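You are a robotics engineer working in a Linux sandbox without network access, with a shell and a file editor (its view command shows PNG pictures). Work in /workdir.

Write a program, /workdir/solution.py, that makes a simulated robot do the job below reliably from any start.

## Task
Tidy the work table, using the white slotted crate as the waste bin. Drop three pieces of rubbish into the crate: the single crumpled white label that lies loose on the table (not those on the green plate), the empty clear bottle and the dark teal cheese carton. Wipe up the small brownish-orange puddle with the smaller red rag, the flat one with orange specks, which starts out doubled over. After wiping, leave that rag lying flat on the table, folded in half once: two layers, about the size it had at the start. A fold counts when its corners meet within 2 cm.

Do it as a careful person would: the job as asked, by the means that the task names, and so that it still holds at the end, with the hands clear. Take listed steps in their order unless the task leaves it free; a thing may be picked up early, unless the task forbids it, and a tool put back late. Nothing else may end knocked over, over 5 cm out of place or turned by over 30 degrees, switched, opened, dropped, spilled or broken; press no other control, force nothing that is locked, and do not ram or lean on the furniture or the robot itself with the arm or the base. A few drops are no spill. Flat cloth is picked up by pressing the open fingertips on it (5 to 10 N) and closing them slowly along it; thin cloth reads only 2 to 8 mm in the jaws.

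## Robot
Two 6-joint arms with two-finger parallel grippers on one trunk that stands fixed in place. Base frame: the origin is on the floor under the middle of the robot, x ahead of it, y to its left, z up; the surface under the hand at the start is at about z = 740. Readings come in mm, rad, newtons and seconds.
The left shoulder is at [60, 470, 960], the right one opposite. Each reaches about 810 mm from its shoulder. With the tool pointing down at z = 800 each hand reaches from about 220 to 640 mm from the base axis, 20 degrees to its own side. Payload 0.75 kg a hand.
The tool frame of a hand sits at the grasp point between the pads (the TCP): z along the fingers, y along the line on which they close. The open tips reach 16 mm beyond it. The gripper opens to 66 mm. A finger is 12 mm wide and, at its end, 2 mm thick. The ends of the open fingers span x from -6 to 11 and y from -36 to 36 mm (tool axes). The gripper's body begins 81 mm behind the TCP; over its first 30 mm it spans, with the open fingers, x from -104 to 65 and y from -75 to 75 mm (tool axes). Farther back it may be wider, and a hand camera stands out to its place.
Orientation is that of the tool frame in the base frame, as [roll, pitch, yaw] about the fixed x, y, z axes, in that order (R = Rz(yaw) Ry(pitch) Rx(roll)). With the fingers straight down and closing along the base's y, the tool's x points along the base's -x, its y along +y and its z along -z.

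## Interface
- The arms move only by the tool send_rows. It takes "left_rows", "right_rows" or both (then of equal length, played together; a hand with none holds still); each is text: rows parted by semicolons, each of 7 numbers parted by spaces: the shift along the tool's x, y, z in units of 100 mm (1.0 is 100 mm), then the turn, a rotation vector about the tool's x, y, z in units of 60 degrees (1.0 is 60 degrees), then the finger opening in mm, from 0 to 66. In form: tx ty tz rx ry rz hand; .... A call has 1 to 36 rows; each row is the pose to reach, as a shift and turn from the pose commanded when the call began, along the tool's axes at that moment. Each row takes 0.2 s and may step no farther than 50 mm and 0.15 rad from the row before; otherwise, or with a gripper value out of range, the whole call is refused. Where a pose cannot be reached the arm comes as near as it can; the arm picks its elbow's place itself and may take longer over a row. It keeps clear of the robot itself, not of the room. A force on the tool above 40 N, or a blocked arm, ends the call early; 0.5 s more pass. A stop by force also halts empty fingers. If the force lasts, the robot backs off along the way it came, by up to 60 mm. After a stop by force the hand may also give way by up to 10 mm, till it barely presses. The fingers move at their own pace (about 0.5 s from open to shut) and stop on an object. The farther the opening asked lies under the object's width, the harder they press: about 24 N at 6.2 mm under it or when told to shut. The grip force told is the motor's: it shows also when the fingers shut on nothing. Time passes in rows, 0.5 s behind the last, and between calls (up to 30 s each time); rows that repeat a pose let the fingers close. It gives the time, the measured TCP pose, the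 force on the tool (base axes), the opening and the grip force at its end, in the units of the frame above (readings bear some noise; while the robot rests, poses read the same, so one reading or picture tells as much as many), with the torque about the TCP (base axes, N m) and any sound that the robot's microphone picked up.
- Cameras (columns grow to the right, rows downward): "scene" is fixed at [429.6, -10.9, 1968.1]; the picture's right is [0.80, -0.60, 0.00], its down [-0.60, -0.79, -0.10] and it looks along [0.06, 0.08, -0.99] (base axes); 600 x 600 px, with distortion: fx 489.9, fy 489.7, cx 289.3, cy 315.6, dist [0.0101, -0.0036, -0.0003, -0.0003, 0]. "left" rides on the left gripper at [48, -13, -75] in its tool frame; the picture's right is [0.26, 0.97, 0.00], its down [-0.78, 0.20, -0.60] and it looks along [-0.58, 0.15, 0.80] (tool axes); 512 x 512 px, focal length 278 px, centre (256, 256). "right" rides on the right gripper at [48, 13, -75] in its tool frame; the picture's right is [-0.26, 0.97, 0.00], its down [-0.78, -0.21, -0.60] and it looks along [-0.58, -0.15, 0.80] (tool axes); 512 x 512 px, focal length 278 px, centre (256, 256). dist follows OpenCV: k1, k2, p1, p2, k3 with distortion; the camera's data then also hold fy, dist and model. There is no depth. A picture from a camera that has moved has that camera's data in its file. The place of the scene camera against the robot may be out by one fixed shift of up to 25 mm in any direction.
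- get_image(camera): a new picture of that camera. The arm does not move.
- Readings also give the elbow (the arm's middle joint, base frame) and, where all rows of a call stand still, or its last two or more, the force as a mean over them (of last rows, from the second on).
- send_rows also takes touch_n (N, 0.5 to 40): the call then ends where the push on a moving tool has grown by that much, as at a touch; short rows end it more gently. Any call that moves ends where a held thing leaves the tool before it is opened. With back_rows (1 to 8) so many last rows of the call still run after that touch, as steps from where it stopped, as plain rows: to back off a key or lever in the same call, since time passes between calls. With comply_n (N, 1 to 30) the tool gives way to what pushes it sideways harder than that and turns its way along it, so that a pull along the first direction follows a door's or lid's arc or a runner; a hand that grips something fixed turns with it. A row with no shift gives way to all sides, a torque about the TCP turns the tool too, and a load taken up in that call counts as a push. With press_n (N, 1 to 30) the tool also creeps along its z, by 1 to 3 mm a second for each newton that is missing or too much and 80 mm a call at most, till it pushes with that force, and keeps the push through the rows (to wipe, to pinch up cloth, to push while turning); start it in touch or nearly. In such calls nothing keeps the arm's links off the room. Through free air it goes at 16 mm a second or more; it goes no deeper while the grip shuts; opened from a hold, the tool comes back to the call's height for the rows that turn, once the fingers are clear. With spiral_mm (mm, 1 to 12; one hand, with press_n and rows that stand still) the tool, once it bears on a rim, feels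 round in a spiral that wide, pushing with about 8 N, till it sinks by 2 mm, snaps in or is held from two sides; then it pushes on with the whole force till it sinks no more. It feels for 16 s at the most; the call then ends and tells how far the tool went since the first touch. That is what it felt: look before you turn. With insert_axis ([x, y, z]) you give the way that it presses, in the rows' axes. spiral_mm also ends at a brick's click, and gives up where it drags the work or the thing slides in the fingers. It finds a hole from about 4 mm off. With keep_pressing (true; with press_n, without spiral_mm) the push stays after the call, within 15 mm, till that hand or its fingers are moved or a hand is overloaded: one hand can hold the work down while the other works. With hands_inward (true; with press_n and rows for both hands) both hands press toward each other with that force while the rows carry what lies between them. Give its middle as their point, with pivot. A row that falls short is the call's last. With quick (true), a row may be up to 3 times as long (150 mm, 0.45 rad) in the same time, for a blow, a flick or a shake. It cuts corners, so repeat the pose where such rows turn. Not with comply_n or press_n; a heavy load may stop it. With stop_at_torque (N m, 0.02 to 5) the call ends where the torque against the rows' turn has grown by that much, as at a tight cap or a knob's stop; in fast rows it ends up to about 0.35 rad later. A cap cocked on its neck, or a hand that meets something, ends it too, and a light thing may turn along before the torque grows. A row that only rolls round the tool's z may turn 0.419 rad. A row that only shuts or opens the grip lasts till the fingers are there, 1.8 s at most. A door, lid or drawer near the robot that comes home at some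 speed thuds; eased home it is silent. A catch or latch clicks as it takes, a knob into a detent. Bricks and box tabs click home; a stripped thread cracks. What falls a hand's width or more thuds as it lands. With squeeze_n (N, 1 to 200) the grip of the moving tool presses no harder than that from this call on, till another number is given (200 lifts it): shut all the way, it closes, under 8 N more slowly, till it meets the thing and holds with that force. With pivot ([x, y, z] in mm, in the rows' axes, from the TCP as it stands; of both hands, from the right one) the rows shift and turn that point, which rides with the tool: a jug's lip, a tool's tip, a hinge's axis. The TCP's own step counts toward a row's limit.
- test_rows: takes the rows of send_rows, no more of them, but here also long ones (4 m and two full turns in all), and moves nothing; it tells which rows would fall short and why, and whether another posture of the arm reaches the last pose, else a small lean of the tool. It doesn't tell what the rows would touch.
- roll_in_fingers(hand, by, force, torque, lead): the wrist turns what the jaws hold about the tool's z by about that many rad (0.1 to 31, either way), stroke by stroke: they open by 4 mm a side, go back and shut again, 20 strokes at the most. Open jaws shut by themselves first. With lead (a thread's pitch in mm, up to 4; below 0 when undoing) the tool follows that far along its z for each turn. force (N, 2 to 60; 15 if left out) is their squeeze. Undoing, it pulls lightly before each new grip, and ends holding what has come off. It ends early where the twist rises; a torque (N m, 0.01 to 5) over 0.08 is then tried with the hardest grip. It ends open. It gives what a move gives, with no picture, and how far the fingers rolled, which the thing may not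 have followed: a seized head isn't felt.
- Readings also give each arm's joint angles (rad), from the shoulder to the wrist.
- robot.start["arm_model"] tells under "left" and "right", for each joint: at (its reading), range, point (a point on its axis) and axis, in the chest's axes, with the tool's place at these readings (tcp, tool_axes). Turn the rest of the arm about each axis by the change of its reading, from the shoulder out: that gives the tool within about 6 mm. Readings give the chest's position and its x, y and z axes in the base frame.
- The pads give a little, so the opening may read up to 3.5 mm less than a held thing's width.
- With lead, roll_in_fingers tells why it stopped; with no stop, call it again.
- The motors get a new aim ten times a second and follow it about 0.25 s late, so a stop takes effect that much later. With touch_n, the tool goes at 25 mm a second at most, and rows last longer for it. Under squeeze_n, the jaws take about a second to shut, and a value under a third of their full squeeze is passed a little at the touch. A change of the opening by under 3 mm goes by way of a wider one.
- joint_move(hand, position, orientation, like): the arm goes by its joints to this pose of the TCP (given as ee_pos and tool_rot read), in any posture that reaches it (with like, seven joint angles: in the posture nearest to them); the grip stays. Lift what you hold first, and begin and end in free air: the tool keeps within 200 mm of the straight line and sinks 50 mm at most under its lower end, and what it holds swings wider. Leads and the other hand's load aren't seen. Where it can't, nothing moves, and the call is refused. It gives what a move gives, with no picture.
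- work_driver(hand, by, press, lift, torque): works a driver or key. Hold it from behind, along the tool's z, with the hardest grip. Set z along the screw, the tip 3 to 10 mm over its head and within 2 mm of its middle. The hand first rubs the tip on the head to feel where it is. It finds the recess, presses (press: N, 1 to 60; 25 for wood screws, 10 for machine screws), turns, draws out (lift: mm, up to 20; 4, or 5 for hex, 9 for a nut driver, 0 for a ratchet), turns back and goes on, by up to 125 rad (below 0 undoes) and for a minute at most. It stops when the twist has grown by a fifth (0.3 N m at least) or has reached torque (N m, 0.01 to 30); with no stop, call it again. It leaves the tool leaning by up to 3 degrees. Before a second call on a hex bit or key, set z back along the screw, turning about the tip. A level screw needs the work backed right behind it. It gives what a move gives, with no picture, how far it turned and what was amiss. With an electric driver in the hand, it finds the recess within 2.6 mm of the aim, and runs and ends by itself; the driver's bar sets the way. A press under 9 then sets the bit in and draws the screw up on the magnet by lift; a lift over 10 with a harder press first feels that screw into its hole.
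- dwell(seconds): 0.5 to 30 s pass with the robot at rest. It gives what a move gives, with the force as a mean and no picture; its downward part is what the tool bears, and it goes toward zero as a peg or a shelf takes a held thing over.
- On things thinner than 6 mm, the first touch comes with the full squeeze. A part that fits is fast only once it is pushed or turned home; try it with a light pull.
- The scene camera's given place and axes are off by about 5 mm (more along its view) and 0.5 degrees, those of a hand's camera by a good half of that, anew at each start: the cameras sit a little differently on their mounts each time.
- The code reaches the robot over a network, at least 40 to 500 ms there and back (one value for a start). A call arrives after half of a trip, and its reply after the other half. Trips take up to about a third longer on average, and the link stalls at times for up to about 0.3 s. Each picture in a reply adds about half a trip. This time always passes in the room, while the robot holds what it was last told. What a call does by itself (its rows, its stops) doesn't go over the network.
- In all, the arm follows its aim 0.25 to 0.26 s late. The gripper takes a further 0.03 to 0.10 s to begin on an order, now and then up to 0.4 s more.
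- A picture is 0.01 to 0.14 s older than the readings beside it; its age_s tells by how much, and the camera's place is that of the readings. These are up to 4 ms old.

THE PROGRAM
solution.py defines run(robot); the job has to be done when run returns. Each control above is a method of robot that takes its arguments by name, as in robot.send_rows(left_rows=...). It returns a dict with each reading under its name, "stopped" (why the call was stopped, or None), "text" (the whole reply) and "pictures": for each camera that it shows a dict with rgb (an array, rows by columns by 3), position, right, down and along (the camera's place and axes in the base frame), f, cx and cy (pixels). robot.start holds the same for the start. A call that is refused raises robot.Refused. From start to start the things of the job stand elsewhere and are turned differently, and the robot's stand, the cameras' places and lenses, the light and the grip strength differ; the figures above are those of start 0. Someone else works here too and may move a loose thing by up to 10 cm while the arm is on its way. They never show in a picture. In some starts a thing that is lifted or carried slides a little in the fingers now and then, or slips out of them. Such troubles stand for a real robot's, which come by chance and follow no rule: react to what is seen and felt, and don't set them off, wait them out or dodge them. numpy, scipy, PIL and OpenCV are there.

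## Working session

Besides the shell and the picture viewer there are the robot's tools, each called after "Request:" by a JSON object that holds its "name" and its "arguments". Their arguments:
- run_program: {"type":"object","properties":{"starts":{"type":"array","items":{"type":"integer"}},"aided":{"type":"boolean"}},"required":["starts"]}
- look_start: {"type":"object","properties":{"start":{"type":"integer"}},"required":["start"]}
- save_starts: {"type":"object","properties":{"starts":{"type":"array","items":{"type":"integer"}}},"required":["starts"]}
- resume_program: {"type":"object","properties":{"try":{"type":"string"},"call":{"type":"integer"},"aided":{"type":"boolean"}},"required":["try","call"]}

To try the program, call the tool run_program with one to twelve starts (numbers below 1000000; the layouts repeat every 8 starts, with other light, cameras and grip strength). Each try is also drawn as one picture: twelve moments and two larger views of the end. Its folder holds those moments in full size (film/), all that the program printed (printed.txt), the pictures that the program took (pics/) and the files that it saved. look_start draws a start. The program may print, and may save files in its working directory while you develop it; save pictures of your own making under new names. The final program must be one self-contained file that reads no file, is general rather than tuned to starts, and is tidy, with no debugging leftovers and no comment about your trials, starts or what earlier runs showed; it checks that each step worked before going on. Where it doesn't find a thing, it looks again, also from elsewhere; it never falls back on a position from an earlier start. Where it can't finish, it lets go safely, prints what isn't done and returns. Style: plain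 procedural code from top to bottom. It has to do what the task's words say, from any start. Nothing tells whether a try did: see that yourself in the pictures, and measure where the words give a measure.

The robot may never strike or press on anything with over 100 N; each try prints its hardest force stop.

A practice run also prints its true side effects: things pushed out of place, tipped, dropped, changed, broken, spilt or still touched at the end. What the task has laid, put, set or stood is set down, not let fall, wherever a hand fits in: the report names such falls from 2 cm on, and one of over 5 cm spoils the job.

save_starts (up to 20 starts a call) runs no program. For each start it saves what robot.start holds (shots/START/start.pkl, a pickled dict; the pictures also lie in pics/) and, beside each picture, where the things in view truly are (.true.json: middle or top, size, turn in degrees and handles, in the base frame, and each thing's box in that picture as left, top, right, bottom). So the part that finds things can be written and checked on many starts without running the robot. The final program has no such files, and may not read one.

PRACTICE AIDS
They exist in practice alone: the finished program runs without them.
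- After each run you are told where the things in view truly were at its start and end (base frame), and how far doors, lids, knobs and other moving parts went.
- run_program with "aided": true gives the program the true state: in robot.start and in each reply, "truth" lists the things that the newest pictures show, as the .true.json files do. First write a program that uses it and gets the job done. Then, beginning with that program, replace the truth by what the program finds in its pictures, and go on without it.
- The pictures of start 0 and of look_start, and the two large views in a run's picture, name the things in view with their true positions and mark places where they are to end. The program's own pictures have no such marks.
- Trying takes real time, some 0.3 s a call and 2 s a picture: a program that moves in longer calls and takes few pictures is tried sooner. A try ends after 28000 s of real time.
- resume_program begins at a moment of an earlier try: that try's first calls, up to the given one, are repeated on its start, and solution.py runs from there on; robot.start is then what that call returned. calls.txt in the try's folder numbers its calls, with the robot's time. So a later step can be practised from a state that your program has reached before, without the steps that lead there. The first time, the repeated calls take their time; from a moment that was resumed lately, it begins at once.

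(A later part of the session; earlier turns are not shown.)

```bash
cd /workdir; cat t35.py; cat t34.py
```

```text
# plan the three drops in each layout; the label ends up to 40 mm from its aim
from off import *
import time
CR={0:(785,331,-6),1:(785,295,-91),2:(751,270,91),3:(751,328,-99),4:(716,372,-90),5:(708,359,-61),6:(762,375,119),7:(760,337,-150)}
def loads():
    p=pose_at([0,0],BOTTLE_TOP-12,0); b=box_points(p,np.zeros(2),0,(50,50),BOTTLE_TOP)
    p=pose_at([0,0],765,0); c=box_points(p,np.zeros(2),0,(122,58),775)
    return np.array([[x,y,z] for x in(-12,12) for y in(-10,10) for z in(0,TIP)]),b,c
def draw(cr,items,name):
    im=np.full((300,300,3),255,np.uint8); f=lambda P:np.int32((np.asarray(P)[...,:2]-cr['middle'])*[.55,-.55]+150)
    cv2.polylines(im,[cv2.convexHull(f(fence(cr['middle'],cr['angle'],CRATE_INSIDE,[0],0)))],1,(0,0,0))
    for P,c in items: cv2.polylines(im,[cv2.convexHull(f(P))],1,c)
    return tag(im,name)
if __name__=='__main__':
    shot(0); lab,bot,car=loads(); ims=[]
    for k,(x,y,a) in CR.items():
        cr=KNOWN['crate']={'middle':np.array([x,y],float),'angle':a}; KNOWN['binned']=[]; t=time.time()
        p=pose_in_crate('left',lab,((0,-28,0),),36); spot=below(p,lab); items=[(p[:3,3]+lab@p[:3,:3].T,(0,0,255))]; KNOWN['binned']=[(spot,TABLE+45)]; row=[]
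        for name,load,col in(('bottle',bot,(255,0,0)),('carton',car,(0,140,0))):
            p=pose_in_crate('left',load,((25,20,0),(60,18,4),(100,14,11),(165,8,22)),0); F=p[:3,3]+load@p[:3,:3].T; items.append((F,col))
            row.append('%s h%.0f lean %.0f apart %.0f'%(name,F[:,2].min()-CRATE_FLOOR,np.degrees(np.arccos(-p[2,2])),-cv2.pointPolygonTest(cv2.convexHull(np.float32(F[:,:2])),spot.tolist(),True)))
            KNOWN['binned'].append((below(p,load),BOTTLE_TOP+6 if name=='bottle' else TABLE+45))
        print(k,*row,'%.0fs'%(time.time()-t)); ims.append(draw(cr,items,k))
    sheet(ims,4)
# where things were let go in the crate and where they ended
from off import *
import re
for run in sorted(glob.glob('runs/040*')+glob.glob('runs/037*')):
    L=pickle.load(open(run+'/log.pkl','rb')); N=open(run+'/note.txt').read(); T={}; H={}
    for i,r in enumerate(L): T.update({t['name']:t for t in r.get('truth',[])}); H[i]=dict(T)
    P=[(int(a),np.array(b.split(),float),np.array(c.split(),float)) for a,b,c in re.findall(r'(\d+) t\d+ pose_in_crate\(left\) -> P\[([^\]]*)\] z\[([^\]]*)\]',N)]
    if len(P)<3: continue
    lab=np.array(T['crumpled label']['centre']); car=T['cheese carton']; bot=T['empty bottle']; cr=np.array(T['slotted crate']['centre'][:2])
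    ca=[v for k,v in car.items() if 'turn' in k or 'yaw' in k][0]; ba=[v for k,v in bot.items() if 'turn' in k or 'yaw' in k][0]
    print(run[5:],'L%d'%(int(run.split('start')[1])%8),'label aim',P[0][1][:2]-cr,'is',lab[:2]-cr,'| bottle',P[-2][1]-np.r_[cr,0],'lean %.0f'%np.degrees(np.arccos(-P[-2][2][2]/100)),'is',np.array(bot['centre'])-np.r_[cr,0],'| carton',P[-1][1]-np.r_[cr,0],'lean %.0f'%np.degrees(np.arccos(-P[-1][2][2]/100)),'is',np.array(car['centre'][:2])-cr,'gap %.0f'%beyond(lab[:2],np.array(car['centre'][:2]),ca,(122,58)))
```

```bash
cd /workdir && cat p_motion.py p_rag.py
```

```text
"""Tidy the work table: bin the rubbish, wipe up the puddle, leave the rag folded.

Lengths are in mm and angles in degrees, in the robot's base frame. A pose is a 4 x 4 matrix.
"""
import functools
import itertools

import cv2
import numpy as np
from scipy.ndimage import binary_fill_holes
from scipy.optimize import least_squares
from scipy.spatial.transform import Rotation

TABLE = 740.0
TIP = 16.0                      # the fingertips lie this far beyond the TCP
OPEN = 66.0
UPPER_ARM, FOREARM, HAND = 305.8, 300.0, 200.0
JOINT_LOW = np.radians([-170, -85, 20, -100, 14, -170])
JOINT_HIGH = np.radians([170, 80.5, 162, 100, 124, 170])
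CRATE, CRATE_INSIDE = (461.0, 323.0), (415.0, 280.0)        # sides of its rim and of its floor
CRATE_FLOOR, CRATE_TOP = TABLE + 6, TABLE + 145
BOTTLE_TOP, BOTTLE_AXIS = TABLE + 157, TABLE + 24           # standing and lying
HANDLES = (0.43, 0.84, 0.7, 0.11, 0.31)     # how far along the fold the upper layer may be pinched
INSET = 9.1                     # pinched nearer to its edge, the upper layer escapes; farther in, both layers come
CARTON_FACES = ((122, 58, 35), (122, 35, 58), (58, 35, 122))    # sides of the top face, and its height
SAFE = 955.0                    # a hand at this height passes over all on the table
STAND_EDGE = 188.0              # the robot's own stand overhangs the table this far
WORK_MIDDLE, WORK_HALF = np.array([430.0, 90.0]), (270, 440)
CRATE_AREA_MIDDLE, CRATE_AREA_HALF = np.array([650.0, 200.0]), (260, 420)
DOWN = np.array([0.0, 0.0, -1.0])

STATE = {}                      # the robot, its last reply, and what is known of each arm
KNOWN = {}                      # where the things are


class Trouble(Exception):
    """A step cannot be done."""


# ---------------------------------------------------------------- geometry

def heading(angle):
    return np.array([np.cos(np.radians(angle)), np.sin(np.radians(angle))])


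def bearing(vector):
    return np.degrees(np.arctan2(vector[1], vector[0]))


def wrap(angle, period=360):
    return (angle + period / 2) % period - period / 2


def length(vector):
    return float(np.linalg.norm(vector))


def turning(vector):
    return Rotation.from_rotvec(vector, degrees=True).as_matrix()


def make_pose(point, axes):
    pose = np.eye(4)
    pose[:3, :3], pose[:3, 3] = axes, point
    return pose


def leaning(lean):
    return turning([lean[1], -lean[0], 0])


def pose_at(xy, z, yaw, lean=(0, 0)):
    """Fingers down, hand camera looking along `yaw`; the fingers then lean along the vector `lean`."""
    axes = leaning(lean) @ turning([0, 0, yaw]) @ np.diag([-1.0, 1.0, -1.0])
    return make_pose([xy[0], xy[1], z], axes)


def shifted(pose, xy=(0, 0), z=0):
    return make_pose(pose[:3, 3] + [xy[0], xy[1], z], pose[:3, :3])


def joints(hand, pose):
    """Waist, upper arm, elbow and wrist angles for a pose, be they within their limits or not."""
    axes = STATE[hand]['twist'].T @ pose[:3, :3]
    x, y, z = pose[:3, 3] - HAND * axes[:, 2] - STATE[hand]['shoulder']
    cosine = np.clip((x * x + y * y + z * z - UPPER_ARM ** 2 - FOREARM ** 2) / (2 * UPPER_ARM * FOREARM), -1, 1)
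    bend = np.arccos(cosine)
    upper = np.arctan2(np.hypot(x, y), z) - np.arctan2(FOREARM * np.sin(bend), UPPER_ARM + FOREARM * cosine)
    waist = np.arctan2(y, x)
    wrist = Rotation.from_euler('ZY', [waist, upper + bend]).inv() * Rotation.from_matrix(axes)
    return np.r_[waist, upper, bend, wrist.as_euler('ZYZ')]


def allowed(angles):
    return np.all((angles > JOINT_LOW) & (angles < JOINT_HIGH))


def pose_of_joints(hand, angles):
    waist, upper, bend = angles[:3]
    forearm = Rotation.from_euler('ZY', [waist, upper + bend])
    tool = forearm * Rotation.from_euler('ZYZ', angles[3:])
    point = (Rotation.from_euler('ZY', [waist, upper]).apply([0, 0, UPPER_ARM])
             + forearm.apply([0, 0, FOREARM]) + tool.apply([0, 0, HAND]))
    return make_pose(STATE[hand]['shoulder'] + point, STATE[hand]['twist'] @ tool.as_matrix())


def outward(hand, xy):
    return bearing(np.asarray(xy) - STATE[hand]['shoulder'][:2])


def can_reach(hand, pose, spare):
    """Whether the arm can take the pose, and one a little farther out and lower too."""
    farther = shifted(pose, spare * heading(outward(hand, pose[:2, 3])), -spare)
    return allowed(joints(hand, pose)) and allowed(joints(hand, farther))


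# ---------------------------------------------------------------- motion

def begin(robot):
    STATE.update(robot=robot, reply=robot.start, white={})
    KNOWN.clear()
    KNOWN.update({'binned': [], 'seen in crate': set(), 'not done': {}, 'label roll': np.zeros(2)})
    for hand in ('left', 'right'):
        shoulder = np.add(robot.start['chest position'], robot.start['arm_model'][hand]['point'][1])
        STATE[hand] = {'shoulder': shoulder, 'twist': np.eye(3), 'mount': np.zeros(3), 'lag': np.zeros(3),
                       'grip': width(hand), 'brightest': 0}
        STATE[hand]['aim'] = measured(hand)
        STATE[hand]['in_camera'] = np.linalg.inv(camera_pose(robot.start['pictures'][hand])) @ measured(hand)


def camera_pose(picture):
    return make_pose(picture['position'], np.transpose([picture['right'], picture['down'], picture['along']]))


def measured(hand):
    axes = Rotation.from_euler('xyz', STATE['reply'][hand + '_tool_rot']).as_matrix()
    return make_pose(STATE['reply'][hand + '_ee_pos'], STATE[hand]['twist'] @ axes)


def place(hand):
    return np.array(STATE['reply'][hand + '_ee_pos'])


def width(hand):
    return STATE['reply'][hand + '_grip_width']


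def aim(hand):
    return STATE[hand]['aim']


def play(hand, poses, grip=None, hold=0, **options):
    """Send the hand through the poses while the fingers go to `grip`. True if nothing stopped it."""
    arm = STATE[hand]
    grips = np.linspace(arm['grip'], arm['grip'] if grip is None else grip, len(poses) + 1)[1:]
    steps = list(zip(poses, grips)) + [(poses[-1], grips[-1])] * hold
    sunk = 0.0
    for first in range(0, len(steps), 24):
        batch = [(shifted(pose, z=sunk), opening) for pose, opening in steps[first:first + 24]]
        axes = arm['twist'].T @ arm['aim'][:3, :3]
        rows = [np.r_[axes.T @ (pose - arm['aim'])[:3, 3] / 100,
                      Rotation.from_matrix(arm['aim'][:3, :3].T @ pose[:3, :3]).as_rotvec(degrees=True) / 60,
                      np.clip(opening, 0, OPEN)] for pose, opening in batch]
        if 'press_n' in options:
            options['insert_axis'] = (axes.T @ DOWN).tolist()
        text = ';'.join(' '.join(f'{value:.5f}' for value in row) for row in rows)
        reply = STATE['reply'] = STATE['robot'].send_rows(**{hand + '_rows': text}, **options)
        arm['aim'], arm['grip'] = batch[-1]
        if reply['stopped'] or 'out of reach' in reply['text']:
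            arm['aim'] = measured(hand)
            return False
        if 'press_n' in options:
            creep = place(hand)[2] - 16 - arm['aim'][2, 3]      # pressing leaves the aim under the hand
            arm['aim'], sunk = shifted(arm['aim'], z=creep), sunk + creep
    return True


def slide(hand, goal, grip=None, step=30, rows=1, **options):
    """Move in a straight line, at most `step` mm a row."""
    start = aim(hand)
    shift = (goal - start)[:3, 3]
    turn = Rotation.from_matrix(goal[:3, :3] @ start[:3, :3].T).as_rotvec(degrees=True)
    count = int(np.ceil(max(rows, length(shift) / step, length(turn) / 7)))
    poses = [make_pose(start[:3, 3] + share * shift, turning(share * turn) @ start[:3, :3])
             for share in np.arange(1, count + 1) / count]
    return play(hand, poses, grip, **options)


def nudge(hand, xy=(0, 0), z=0, **options):
    return slide(hand, shifted(aim(hand), xy, z), **options)


def swing(hand, goal, grip=None, step=40):
    """Move through free air by the joints, no lower than the straight line."""
    first, last = joints(hand, aim(hand)), joints(hand, goal)
    for count in range(1, 200):
        poses = [aim(hand)]
        for share in np.arange(1, count + 1) / count:
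            pose = pose_of_joints(hand, first + share * (last - first))
            poses.append(shifted(pose, z=max(0, aim(hand)[2, 3] * (1 - share) + goal[2, 3] * share - pose[2, 3])))
        if all(length((b - a)[:3, 3]) < step and length((b - a)[:3, :3]) < 0.19 for a, b in zip(poses, poses[1:])):
            break
    return play(hand, poses[1:], grip)


def press(hand, force):
    """Creep straight down until the fingertips bear with this force."""
    for turn in range(5):
        height = place(hand)[2]
        nudge(hand, rows=8, press_n=force)
        if turn and abs(place(hand)[2] - height) < 0.7:
            break


def rise(hand, height, **options):
    """Let off the sideways lag of the joints, then go straight up."""
    here = place(hand)
    slide(hand, make_pose([here[0], here[1], aim(hand)[2, 3]], aim(hand)[:3, :3]))
    return slide(hand, make_pose(here + [0, 0, height + 8], aim(hand)[:3, :3]), **options)


def tips_on(xy, z, yaw, lean=(0, 0)):
    """The pose that puts the middle of the fingertips at this place."""
    pose = pose_at(xy, z, yaw, lean)
    return make_pose(pose[:3, 3] - TIP * pose[:3, 2], pose[:3, :3])


def against_creep(hand, pose, creep):
    """The shift that makes up for the soft arm, which slips outwards by `creep` as it goes straight down."""
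    return -creep * heading(outward(hand, pose[:2, 3]))


def come_down(hand, pose, clearance, within=1.5):
    """Arrive this far above the pose. Coming in along the same slope each time, the joints trail alike."""
    arm, out = STATE[hand], outward(hand, pose[:2, 3])
    run_in = -14 * heading(out) + 10 * heading(out + 90)
    for _ in range(4):
        goal = shifted(pose, arm['lag'][:2], clearance + arm['lag'][2])
        slide(hand, shifted(goal, run_in, 42))
        if not slide(hand, goal, step=15):
            return False
        miss = pose[:3, 3] + [0, 0, clearance] - place(hand)
        arm['lag'] = np.clip(arm['lag'] + miss, -16, 16)
        if length(miss[:2]) < within and abs(miss[2]) < 7:
            break
    return True


# ---------------------------------------------------------------- wiping and folding

def cloth_shade(colours):
    return redness(colours).clip(0.25, 1) - 0.25


def with_maps(rag):
    """The rag with maps of its silhouette and of its specks, in cells of 1 mm."""
    grid = plot(rag['middle'], 170, 1.0)
    colours = np.nan_to_num(from_above(rag['view'], grid, rag['z']))
    cloth = cv2.fillPoly(np.zeros(grid.shape[:2], np.uint8), [np.int32(np.round(rag['outline'] - grid[0, 0]))], 1)
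    cloth = grown(grown(cloth, 9), -9)
    share = colours[..., 1] / (colours[..., 0] + 0.05)
    specks = grown(cloth, -3) * (share - np.median(share[cloth]) - 0.04).clip(0, 0.15)
    return dict(rag, corner=grid[0, 0], silhouette=blur(cloth, 2), specks=np.sqrt(blur(specks, 2)))


def sample(rag, feature, grid):
    return cv2.remap(rag[feature], np.float32(grid - rag['corner']), None, cv2.INTER_LINEAR)


def in_rag(rag, points):
    """Places as distances along the fold and from it."""
    return (points - rag['origin']) @ np.array([rag['along'], rag['across']]).T


def fold_marks(rag):
    """The near and far corners of both layers, and a handle for each on the upper layer's edge."""
    middle = rag['origin'] + rag['long'] / 2 * rag['along'] + 65 * rag['across']
    edge = flap_edge(rag['view'], plot(middle, (rag['long'] / 2 + 8, 45), 0.5, rag['angle']))
    outline, traced = in_rag(rag, rag['outline']), in_rag(rag, edge)
    share = traced[:, 0] / rag['long']
    near, far = traced[abs(share - 0.13) < 0.06], traced[share > 0.8]
    handles = [edge[abs(share - wanted) < 0.03] for wanted in HANDLES]
    if min(map(len, [near, far, *handles])) < 2:
        raise Trouble('the upper layer of the rag does not show')
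    under = [outline[np.argmax(outline @ [-1, 0.8])] + [1, -1], outline[np.argmax(outline @ [1, 0.8])] + [2, 0]]
    over = [near[np.argmax(near @ [-0.42, 1])] - [4, 7], far[np.argmax(far @ [1, 1])] - [0, 3]]     # less the shadow
    under, over = (rag['origin'] + corners @ np.array([rag['along'], rag['across']]) for corners in (under, over))
    slopes = [np.clip(wrap(bearing(part[-1] - part[0]) - rag['angle']), -45, 20) for part in handles]
    return {'under': under, 'over': over, 'handles': [part.mean(axis=0) for part in handles],
            'headings': rag['angle'] + np.array(slopes), 'edge': traced}


def follow(rag, marks, latest, feature, band, spot, radius, guess, turns, reach=36):
    """Where a piece of the rag round `spot` is in a later view, and how far it has turned.

    The piece is cut to a band of distances beyond the upper layer's edge.
    """
    image = sample(latest, feature, plot(guess, radius + reach, 1.0, rag['angle']))
    unlikely = 0.15 / radius * np.linalg.norm(plot(np.zeros(2), reach + 0.5, 1.0) + 0.5, axis=-1)
    best = (-1, guess, 0)
    for turn in turns:
        piece = plot(spot, radius, 1.0, rag['angle'] - turn)
        along, across = np.moveaxis(in_rag(rag, piece), -1, 0)
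        over_edge = across - np.interp(along, *marks['edge'].T)
        mask = (over_edge > band[0]) & (over_edge < band[1]) & (across > 8)
        mask = np.float32(mask & (np.linalg.norm(piece - spot, axis=-1) < radius))
        fit = cv2.matchTemplate(image, sample(rag, feature, piece), cv2.TM_CCOEFF_NORMED, mask=mask)
        _, score, _, (column, row) = cv2.minMaxLoc(np.nan_to_num(fit, posinf=0, neginf=0).clip(-1, 1) - unlikely)
        if score > best[0]:
            best = (score, guess + (column - reach) * rag['along'] - (row - reach) * rag['across'], turn)
    return best[1:]


def carried(points, old, new, turn):
    return new + (np.array(points) - old) @ turning([0, 0, turn])[:2, :2].T


def marks_now(rag, marks, latest):
    """The marks, followed into a later view: the lower layer by its outline, the upper one by its specks.

    Each layer is matched as a whole first, and then piece by piece, since it bends.
    """
    track = functools.partial(follow, with_maps(rag), marks, with_maps(latest))
    middle, flap = marks['under'].mean(axis=0), marks['over'].mean(axis=0)
    moved, turned = latest['centre'] - rag['centre'], wrap(latest['angle'] - rag['angle'], 180)
    at, turn = track('silhouette', (-12, 99), middle, 125, middle + moved, turned + np.arange(-15, 16, 1.5))
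    pieces = zip(((-40, 99), (26, 99)), marks['under'], (50, 105), carried(marks['under'], middle, at, turn))
    under = [track('silhouette', *piece, turn + np.arange(-12, 13, 2), 20)[0] for piece in pieces]
    at, turn = track('specks', (-99, 1), flap, 110, flap + moved + 8 * rag['across'], turned + np.arange(-24, 13, 2))
    spots = [*marks['over'], *marks['handles']]
    places, turns = zip(*(track('specks', (-99, 1), spot, 64, guess, turn + np.arange(-12, 13, 1.5), 16)
                          for spot, guess in zip(spots, carried(spots, flap, at, turn))))
    return {'under': np.array(under), 'over': np.array(places[:2]), 'handles': places[2:],
            'headings': marks['headings'] + turns[2:]}


def edge_beyond(view, spot, pose, outwards):
    """How far outwards of the spot a close view has the upper layer's edge; NaN if it does not show.

    A corner may lead a long trace astray, and a shadow a short one: the middle one of three counts.
    """
    near, readings = heading(bearing(pose[:, 0])), []
    for half in (23.5, 13, 9):
        edge = flap_edge(view, plot(spot + (half - 12) * near, (half, 13), 0.5, bearing(near)), shadowed=True)
        beside = [(point - spot) @ outwards for point in edge if abs((point - spot) @ near - 4) < 6]
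        readings.append(np.mean(beside) if beside else np.nan)
    return np.median(readings)


def inset(hand, outwards):
    """How far inside the upper layer's edge the inner fingertip stands."""
    view = look(hand)
    tool = STATE[hand]['twist'] @ view['tool']
    return width(hand) / 2 + edge_beyond(view, (view['tcp'] + TIP * tool[:, 2])[:2], tool, outwards)


def lift_off(hand, height):
    """Take the fingertips off the cloth. The soft arm would slip inwards as it rises, and drag the cloth."""
    goal = place(hand)[2] + height
    nudge(hand, -against_creep(hand, aim(hand), 3), 24, step=5)
    for _ in range(4):
        if place(hand)[2] < goal - 1:
            nudge(hand, z=goal - place(hand)[2], step=8)


def land(hand, view, spot, pose, opening, force, outwards=None):
    """Press the fingertips on the rag, checking from close by that they are at the spot.

    Given the way `outwards` across the upper layer's edge, they are set astride that edge to the millimetre.
    """
    go_above(hand, pose, 65, opening)
    shift, bias = np.zeros(2), 0
    for leeway in (0, 0.2, 0.5, 1):
        come_down(hand, shifted(pose, shift), 24, 4)
        close = look(hand)
        shift = drift(view, close, spot, TABLE + 3, cloth_shade)
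        if shift is not None and outwards is not None:
            edge = edge_beyond(close, spot + shift, pose, outwards)
            shift += (bias + (edge if abs(edge) < 5 else 0)) * outwards     # a finger may hide the edge
        if shift is None or not length(shift) < 32:
            break
        come_down(hand, shifted(pose, shift + against_creep(hand, pose, 2.5)), 18, 0.9)
        press(hand, force)
        if outwards is None:
            now = drift(view, look(hand), spot, TABLE + 3, cloth_shade)
            if now is not None and length(pose[:2, 3] + now - place(hand)[:2]) < 7:
                return True
        else:
            miss = inset(hand, outwards) - INSET
            if -1.1 - leeway < miss < 1.05 + leeway / 2:
                return True
            bias += 0.5 * np.nan_to_num(miss).clip(-3, 3)
        lift_off(hand, 20)
    go_clear(hand)
    return False


def still_wet(hand, puddle):
    """What is left of the puddle; None if the table is clean there."""
    view = watch(hand, puddle['middle'], TABLE, 290)
    grid = plot(puddle['middle'], puddle['long'] / 2 + 30, 0.75)
    colours = blur(from_above(view, grid), 1)
    table = np.isfinite(colours[..., 0]) & ~grown(redness(colours) > 0.25, 8)
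    wet = grown(grown(table & (tan(colours) > np.percentile(tan(colours)[table], 30) + 0.07), -2), 2)
    return dict(puddle, middle=grid[wet].mean(axis=0)) if wet.sum() * 0.75 ** 2 > 40 else None


def wipe_puddle():
    """Press on the rag and draw it flat, broadside on, right over the puddle."""
    hand = 'right'
    rag = seek(hand, find_rag)
    if rag is None:
        raise Trouble('the small rag was not found')
    calibrate(hand, rag, find_rag, cloth_shade, 20, slope=0.015)        # it is thicker at the fold
    puddle = seek(hand, find_puddle)
    if puddle is None:
        raise Trouble('the puddle was not found')
    for _ in range(5):
        rag = KNOWN['rag'] = seek(hand, find_rag, rag)
        if rag is None:
            raise Trouble('the small rag was not found')
        centre = rag['centre']
        straight = bearing(puddle['middle'] - centre)
        askew = wrap(straight - rag['angle'] + 90, 180)
        way = heading(straight - askew + np.clip(0.75 * askew, -30, 30))
        offsets = rag['outline'] - centre
        lane = offsets[abs(offsets @ heading(bearing(way) + 90)) < 20] @ way
        spot = centre + min(36, lane.max() - 20) * way
        stroke = way * ((puddle['middle'] - centre) @ way - lane.min() + puddle['long'] / 2)
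        yaw = outward(hand, spot) + wrap(rag['angle'] + 90 - outward(hand, spot), 180)
        pose, opening = best_grip(hand, 'rag', np.r_[spot, TABLE], TIP, [(yaw, 24, 0)])
        if not land(hand, rag['view'], spot, pose, opening, 4):
            continue
        goal = place(hand)[:2] + stroke
        for _ in range(3):
            if nudge(hand, goal - place(hand)[:2], step=10, press_n=4):
                break
            press(hand, 4)
        go_clear(hand)
        rag = KNOWN['rag'] = dict(rag, middle=rag['middle'] + stroke)
        puddle = still_wet(hand, puddle)
        if puddle is None:
            return
    raise Trouble('some of the puddle is left')


def pull_upper_layer(hand, view, handle, angle, pull, roll):
    """Pinch the free edge of the upper layer and draw it along just over the lower one.

    One finger presses on the layer and pushes its edge against the other, which `roll` lifts a little.
    Returns how many layers the pinch held, or None if the fingers could not be set on the edge.
    """
    outwards = heading(angle - 90)
    yaw = outward(hand, handle) + wrap(angle - outward(hand, handle), 180)
    leans = sorted(range(-16, 40, 4), key=abs)
    poses = (tips_on(handle, TABLE, yaw, roll * outwards + lean * heading(yaw)) for lean in leans)
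    stand = obstacles('rag')[0]
    pose = next((pose for pose in poses if can_reach(hand, pose, 10) and clearance(pose, 20, stand) > -13), None)
    if pose is None or not land(hand, view, handle, pose, 20, 3, outwards):
        return None
    shut(hand, 3)
    layers = 0 if not holds(hand) or STATE['reply'][hand + '_grip_force'] < 4 else 1 if width(hand) < 1.55 else 2
    if layers == 2:     # opening on the cloth smooths the crease out again
        nudge(hand, grip=22, rows=8, hold=1, press_n=3)
    goal = place(hand) + np.r_[pull, 6]
    lift_off(hand, 5)
    for _ in range(9 if layers == 1 else 0):
        miss = goal - place(hand)
        if length(miss[:2]) < 2 or not holds(hand):
            break
        nudge(hand, 0.6 * miss[:2], 0.5 * miss[2], step=4)
    nudge(hand, grip=22, rows=5)
    go_clear(hand)
    return layers


def fold_rag():
    """Bring the corners of the upper layer onto those of the lower one.

    A pull at the middle of its edge turns the whole layer. An end that stays open is then pulled by itself.
    """
    hand, roll, near_limit, tries = 'right', 4, 16.5, [3, 2, 2, 4, 2]
    rag = latest = seek(hand, find_rag, KNOWN.get('rag'))
    if rag is None:
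        raise Trouble('the small rag was not found')
    marks = now = fold_marks(rag)
    while True:
        near, far = now['under'] - now['over']
        near_open, far_open = length(near) > near_limit, length(far) > 16
        if not (near_open or far_open):
            return
        if not far_open:        # a ridge has taken up the pull, and makes the near gap look smaller
            near_limit = 15
        useful = [(which, share) for which, share in enumerate(HANDLES)
                  if tries[which] and (near_open or share > 0.5) and (far_open or share < 0.4)]
        if not useful:
            raise Trouble(f'the corners of the rag still look {length(near):.0f} and {length(far):.0f} mm apart')
        which, share = useful[0]
        gap = near + (far - near) * (share - 0.13) / 0.83
        pull = sum(gain * (gap @ rag[way]) * rag[way] for way, gain in (('along', 0.52), ('across', 0.42 + share)))
        layers = pull_upper_layer(hand, latest['view'], now['handles'][which], now['headings'][which], pull, roll)
        creased = layers and share > 0.2        # pinched there again, the cloth would come up with both layers
        tries[which] = 0 if creased else tries[which] - 1
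        roll = np.clip(roll + {0: -1.2, 2: 1.5}.get(layers, 0), 1.5, 6)
        latest = seek(hand, find_rag, latest)
        if latest is None:
            raise Trouble('the small rag was not found again')
        now = marks_now(rag, marks, latest)


# ---------------------------------------------------------------- the job

def let_go(hand):
    """Put down what the hand holds, and take the hand out of the way."""
    if holds(hand) and STATE[hand]['grip'] < 1:
        for _ in range(4):
            height = place(hand)[2]
            press(hand, 4)
            if place(hand)[2] > height - 10:
                break
        nudge(hand, grip=OPEN, rows=10)
    go_clear(hand)
    swing(hand, rest_pose(hand), OPEN)


def attempt(what, hand, step, *arguments):
    """Do one step. If it fails, note why and let go safely."""
    try:
        step(*arguments)
        KNOWN['not done'].pop(what, None)
    except (Trouble, STATE['robot'].Refused, ValueError, cv2.error) as trouble:
        KNOWN['not done'][what] = trouble
        let_go(hand)
    return what not in KNOWN['not done']


def run(robot):
    begin(robot)
    rubbish = [('label', find_label, take_label), ('bottle', find_bottle, take_bottle),
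               ('carton', find_carton, take_carton)]
    try:
        attempt('looking over the table', 'left', survey)
        for _ in range(2):      # a piece that was hemmed in may be free once the others are gone
            rubbish = [piece for piece in rubbish
                       if not attempt(f'binning the {piece[0]}', 'left', bin_rubbish, *piece)]
        attempt('parking the left arm', 'left', park, 'left')
        attempt('wiping up the puddle', 'right', wipe_puddle)
        attempt('folding the rag', 'right', fold_rag)
        attempt('parking the right arm', 'right', park, 'right')
    except robot.Refused as refusal:
        KNOWN['not done']['all later steps, since an arm cannot be moved clear'] = refusal
    for what, why in KNOWN['not done'].items():
        print(f'Not done: {what}: {why}')
```

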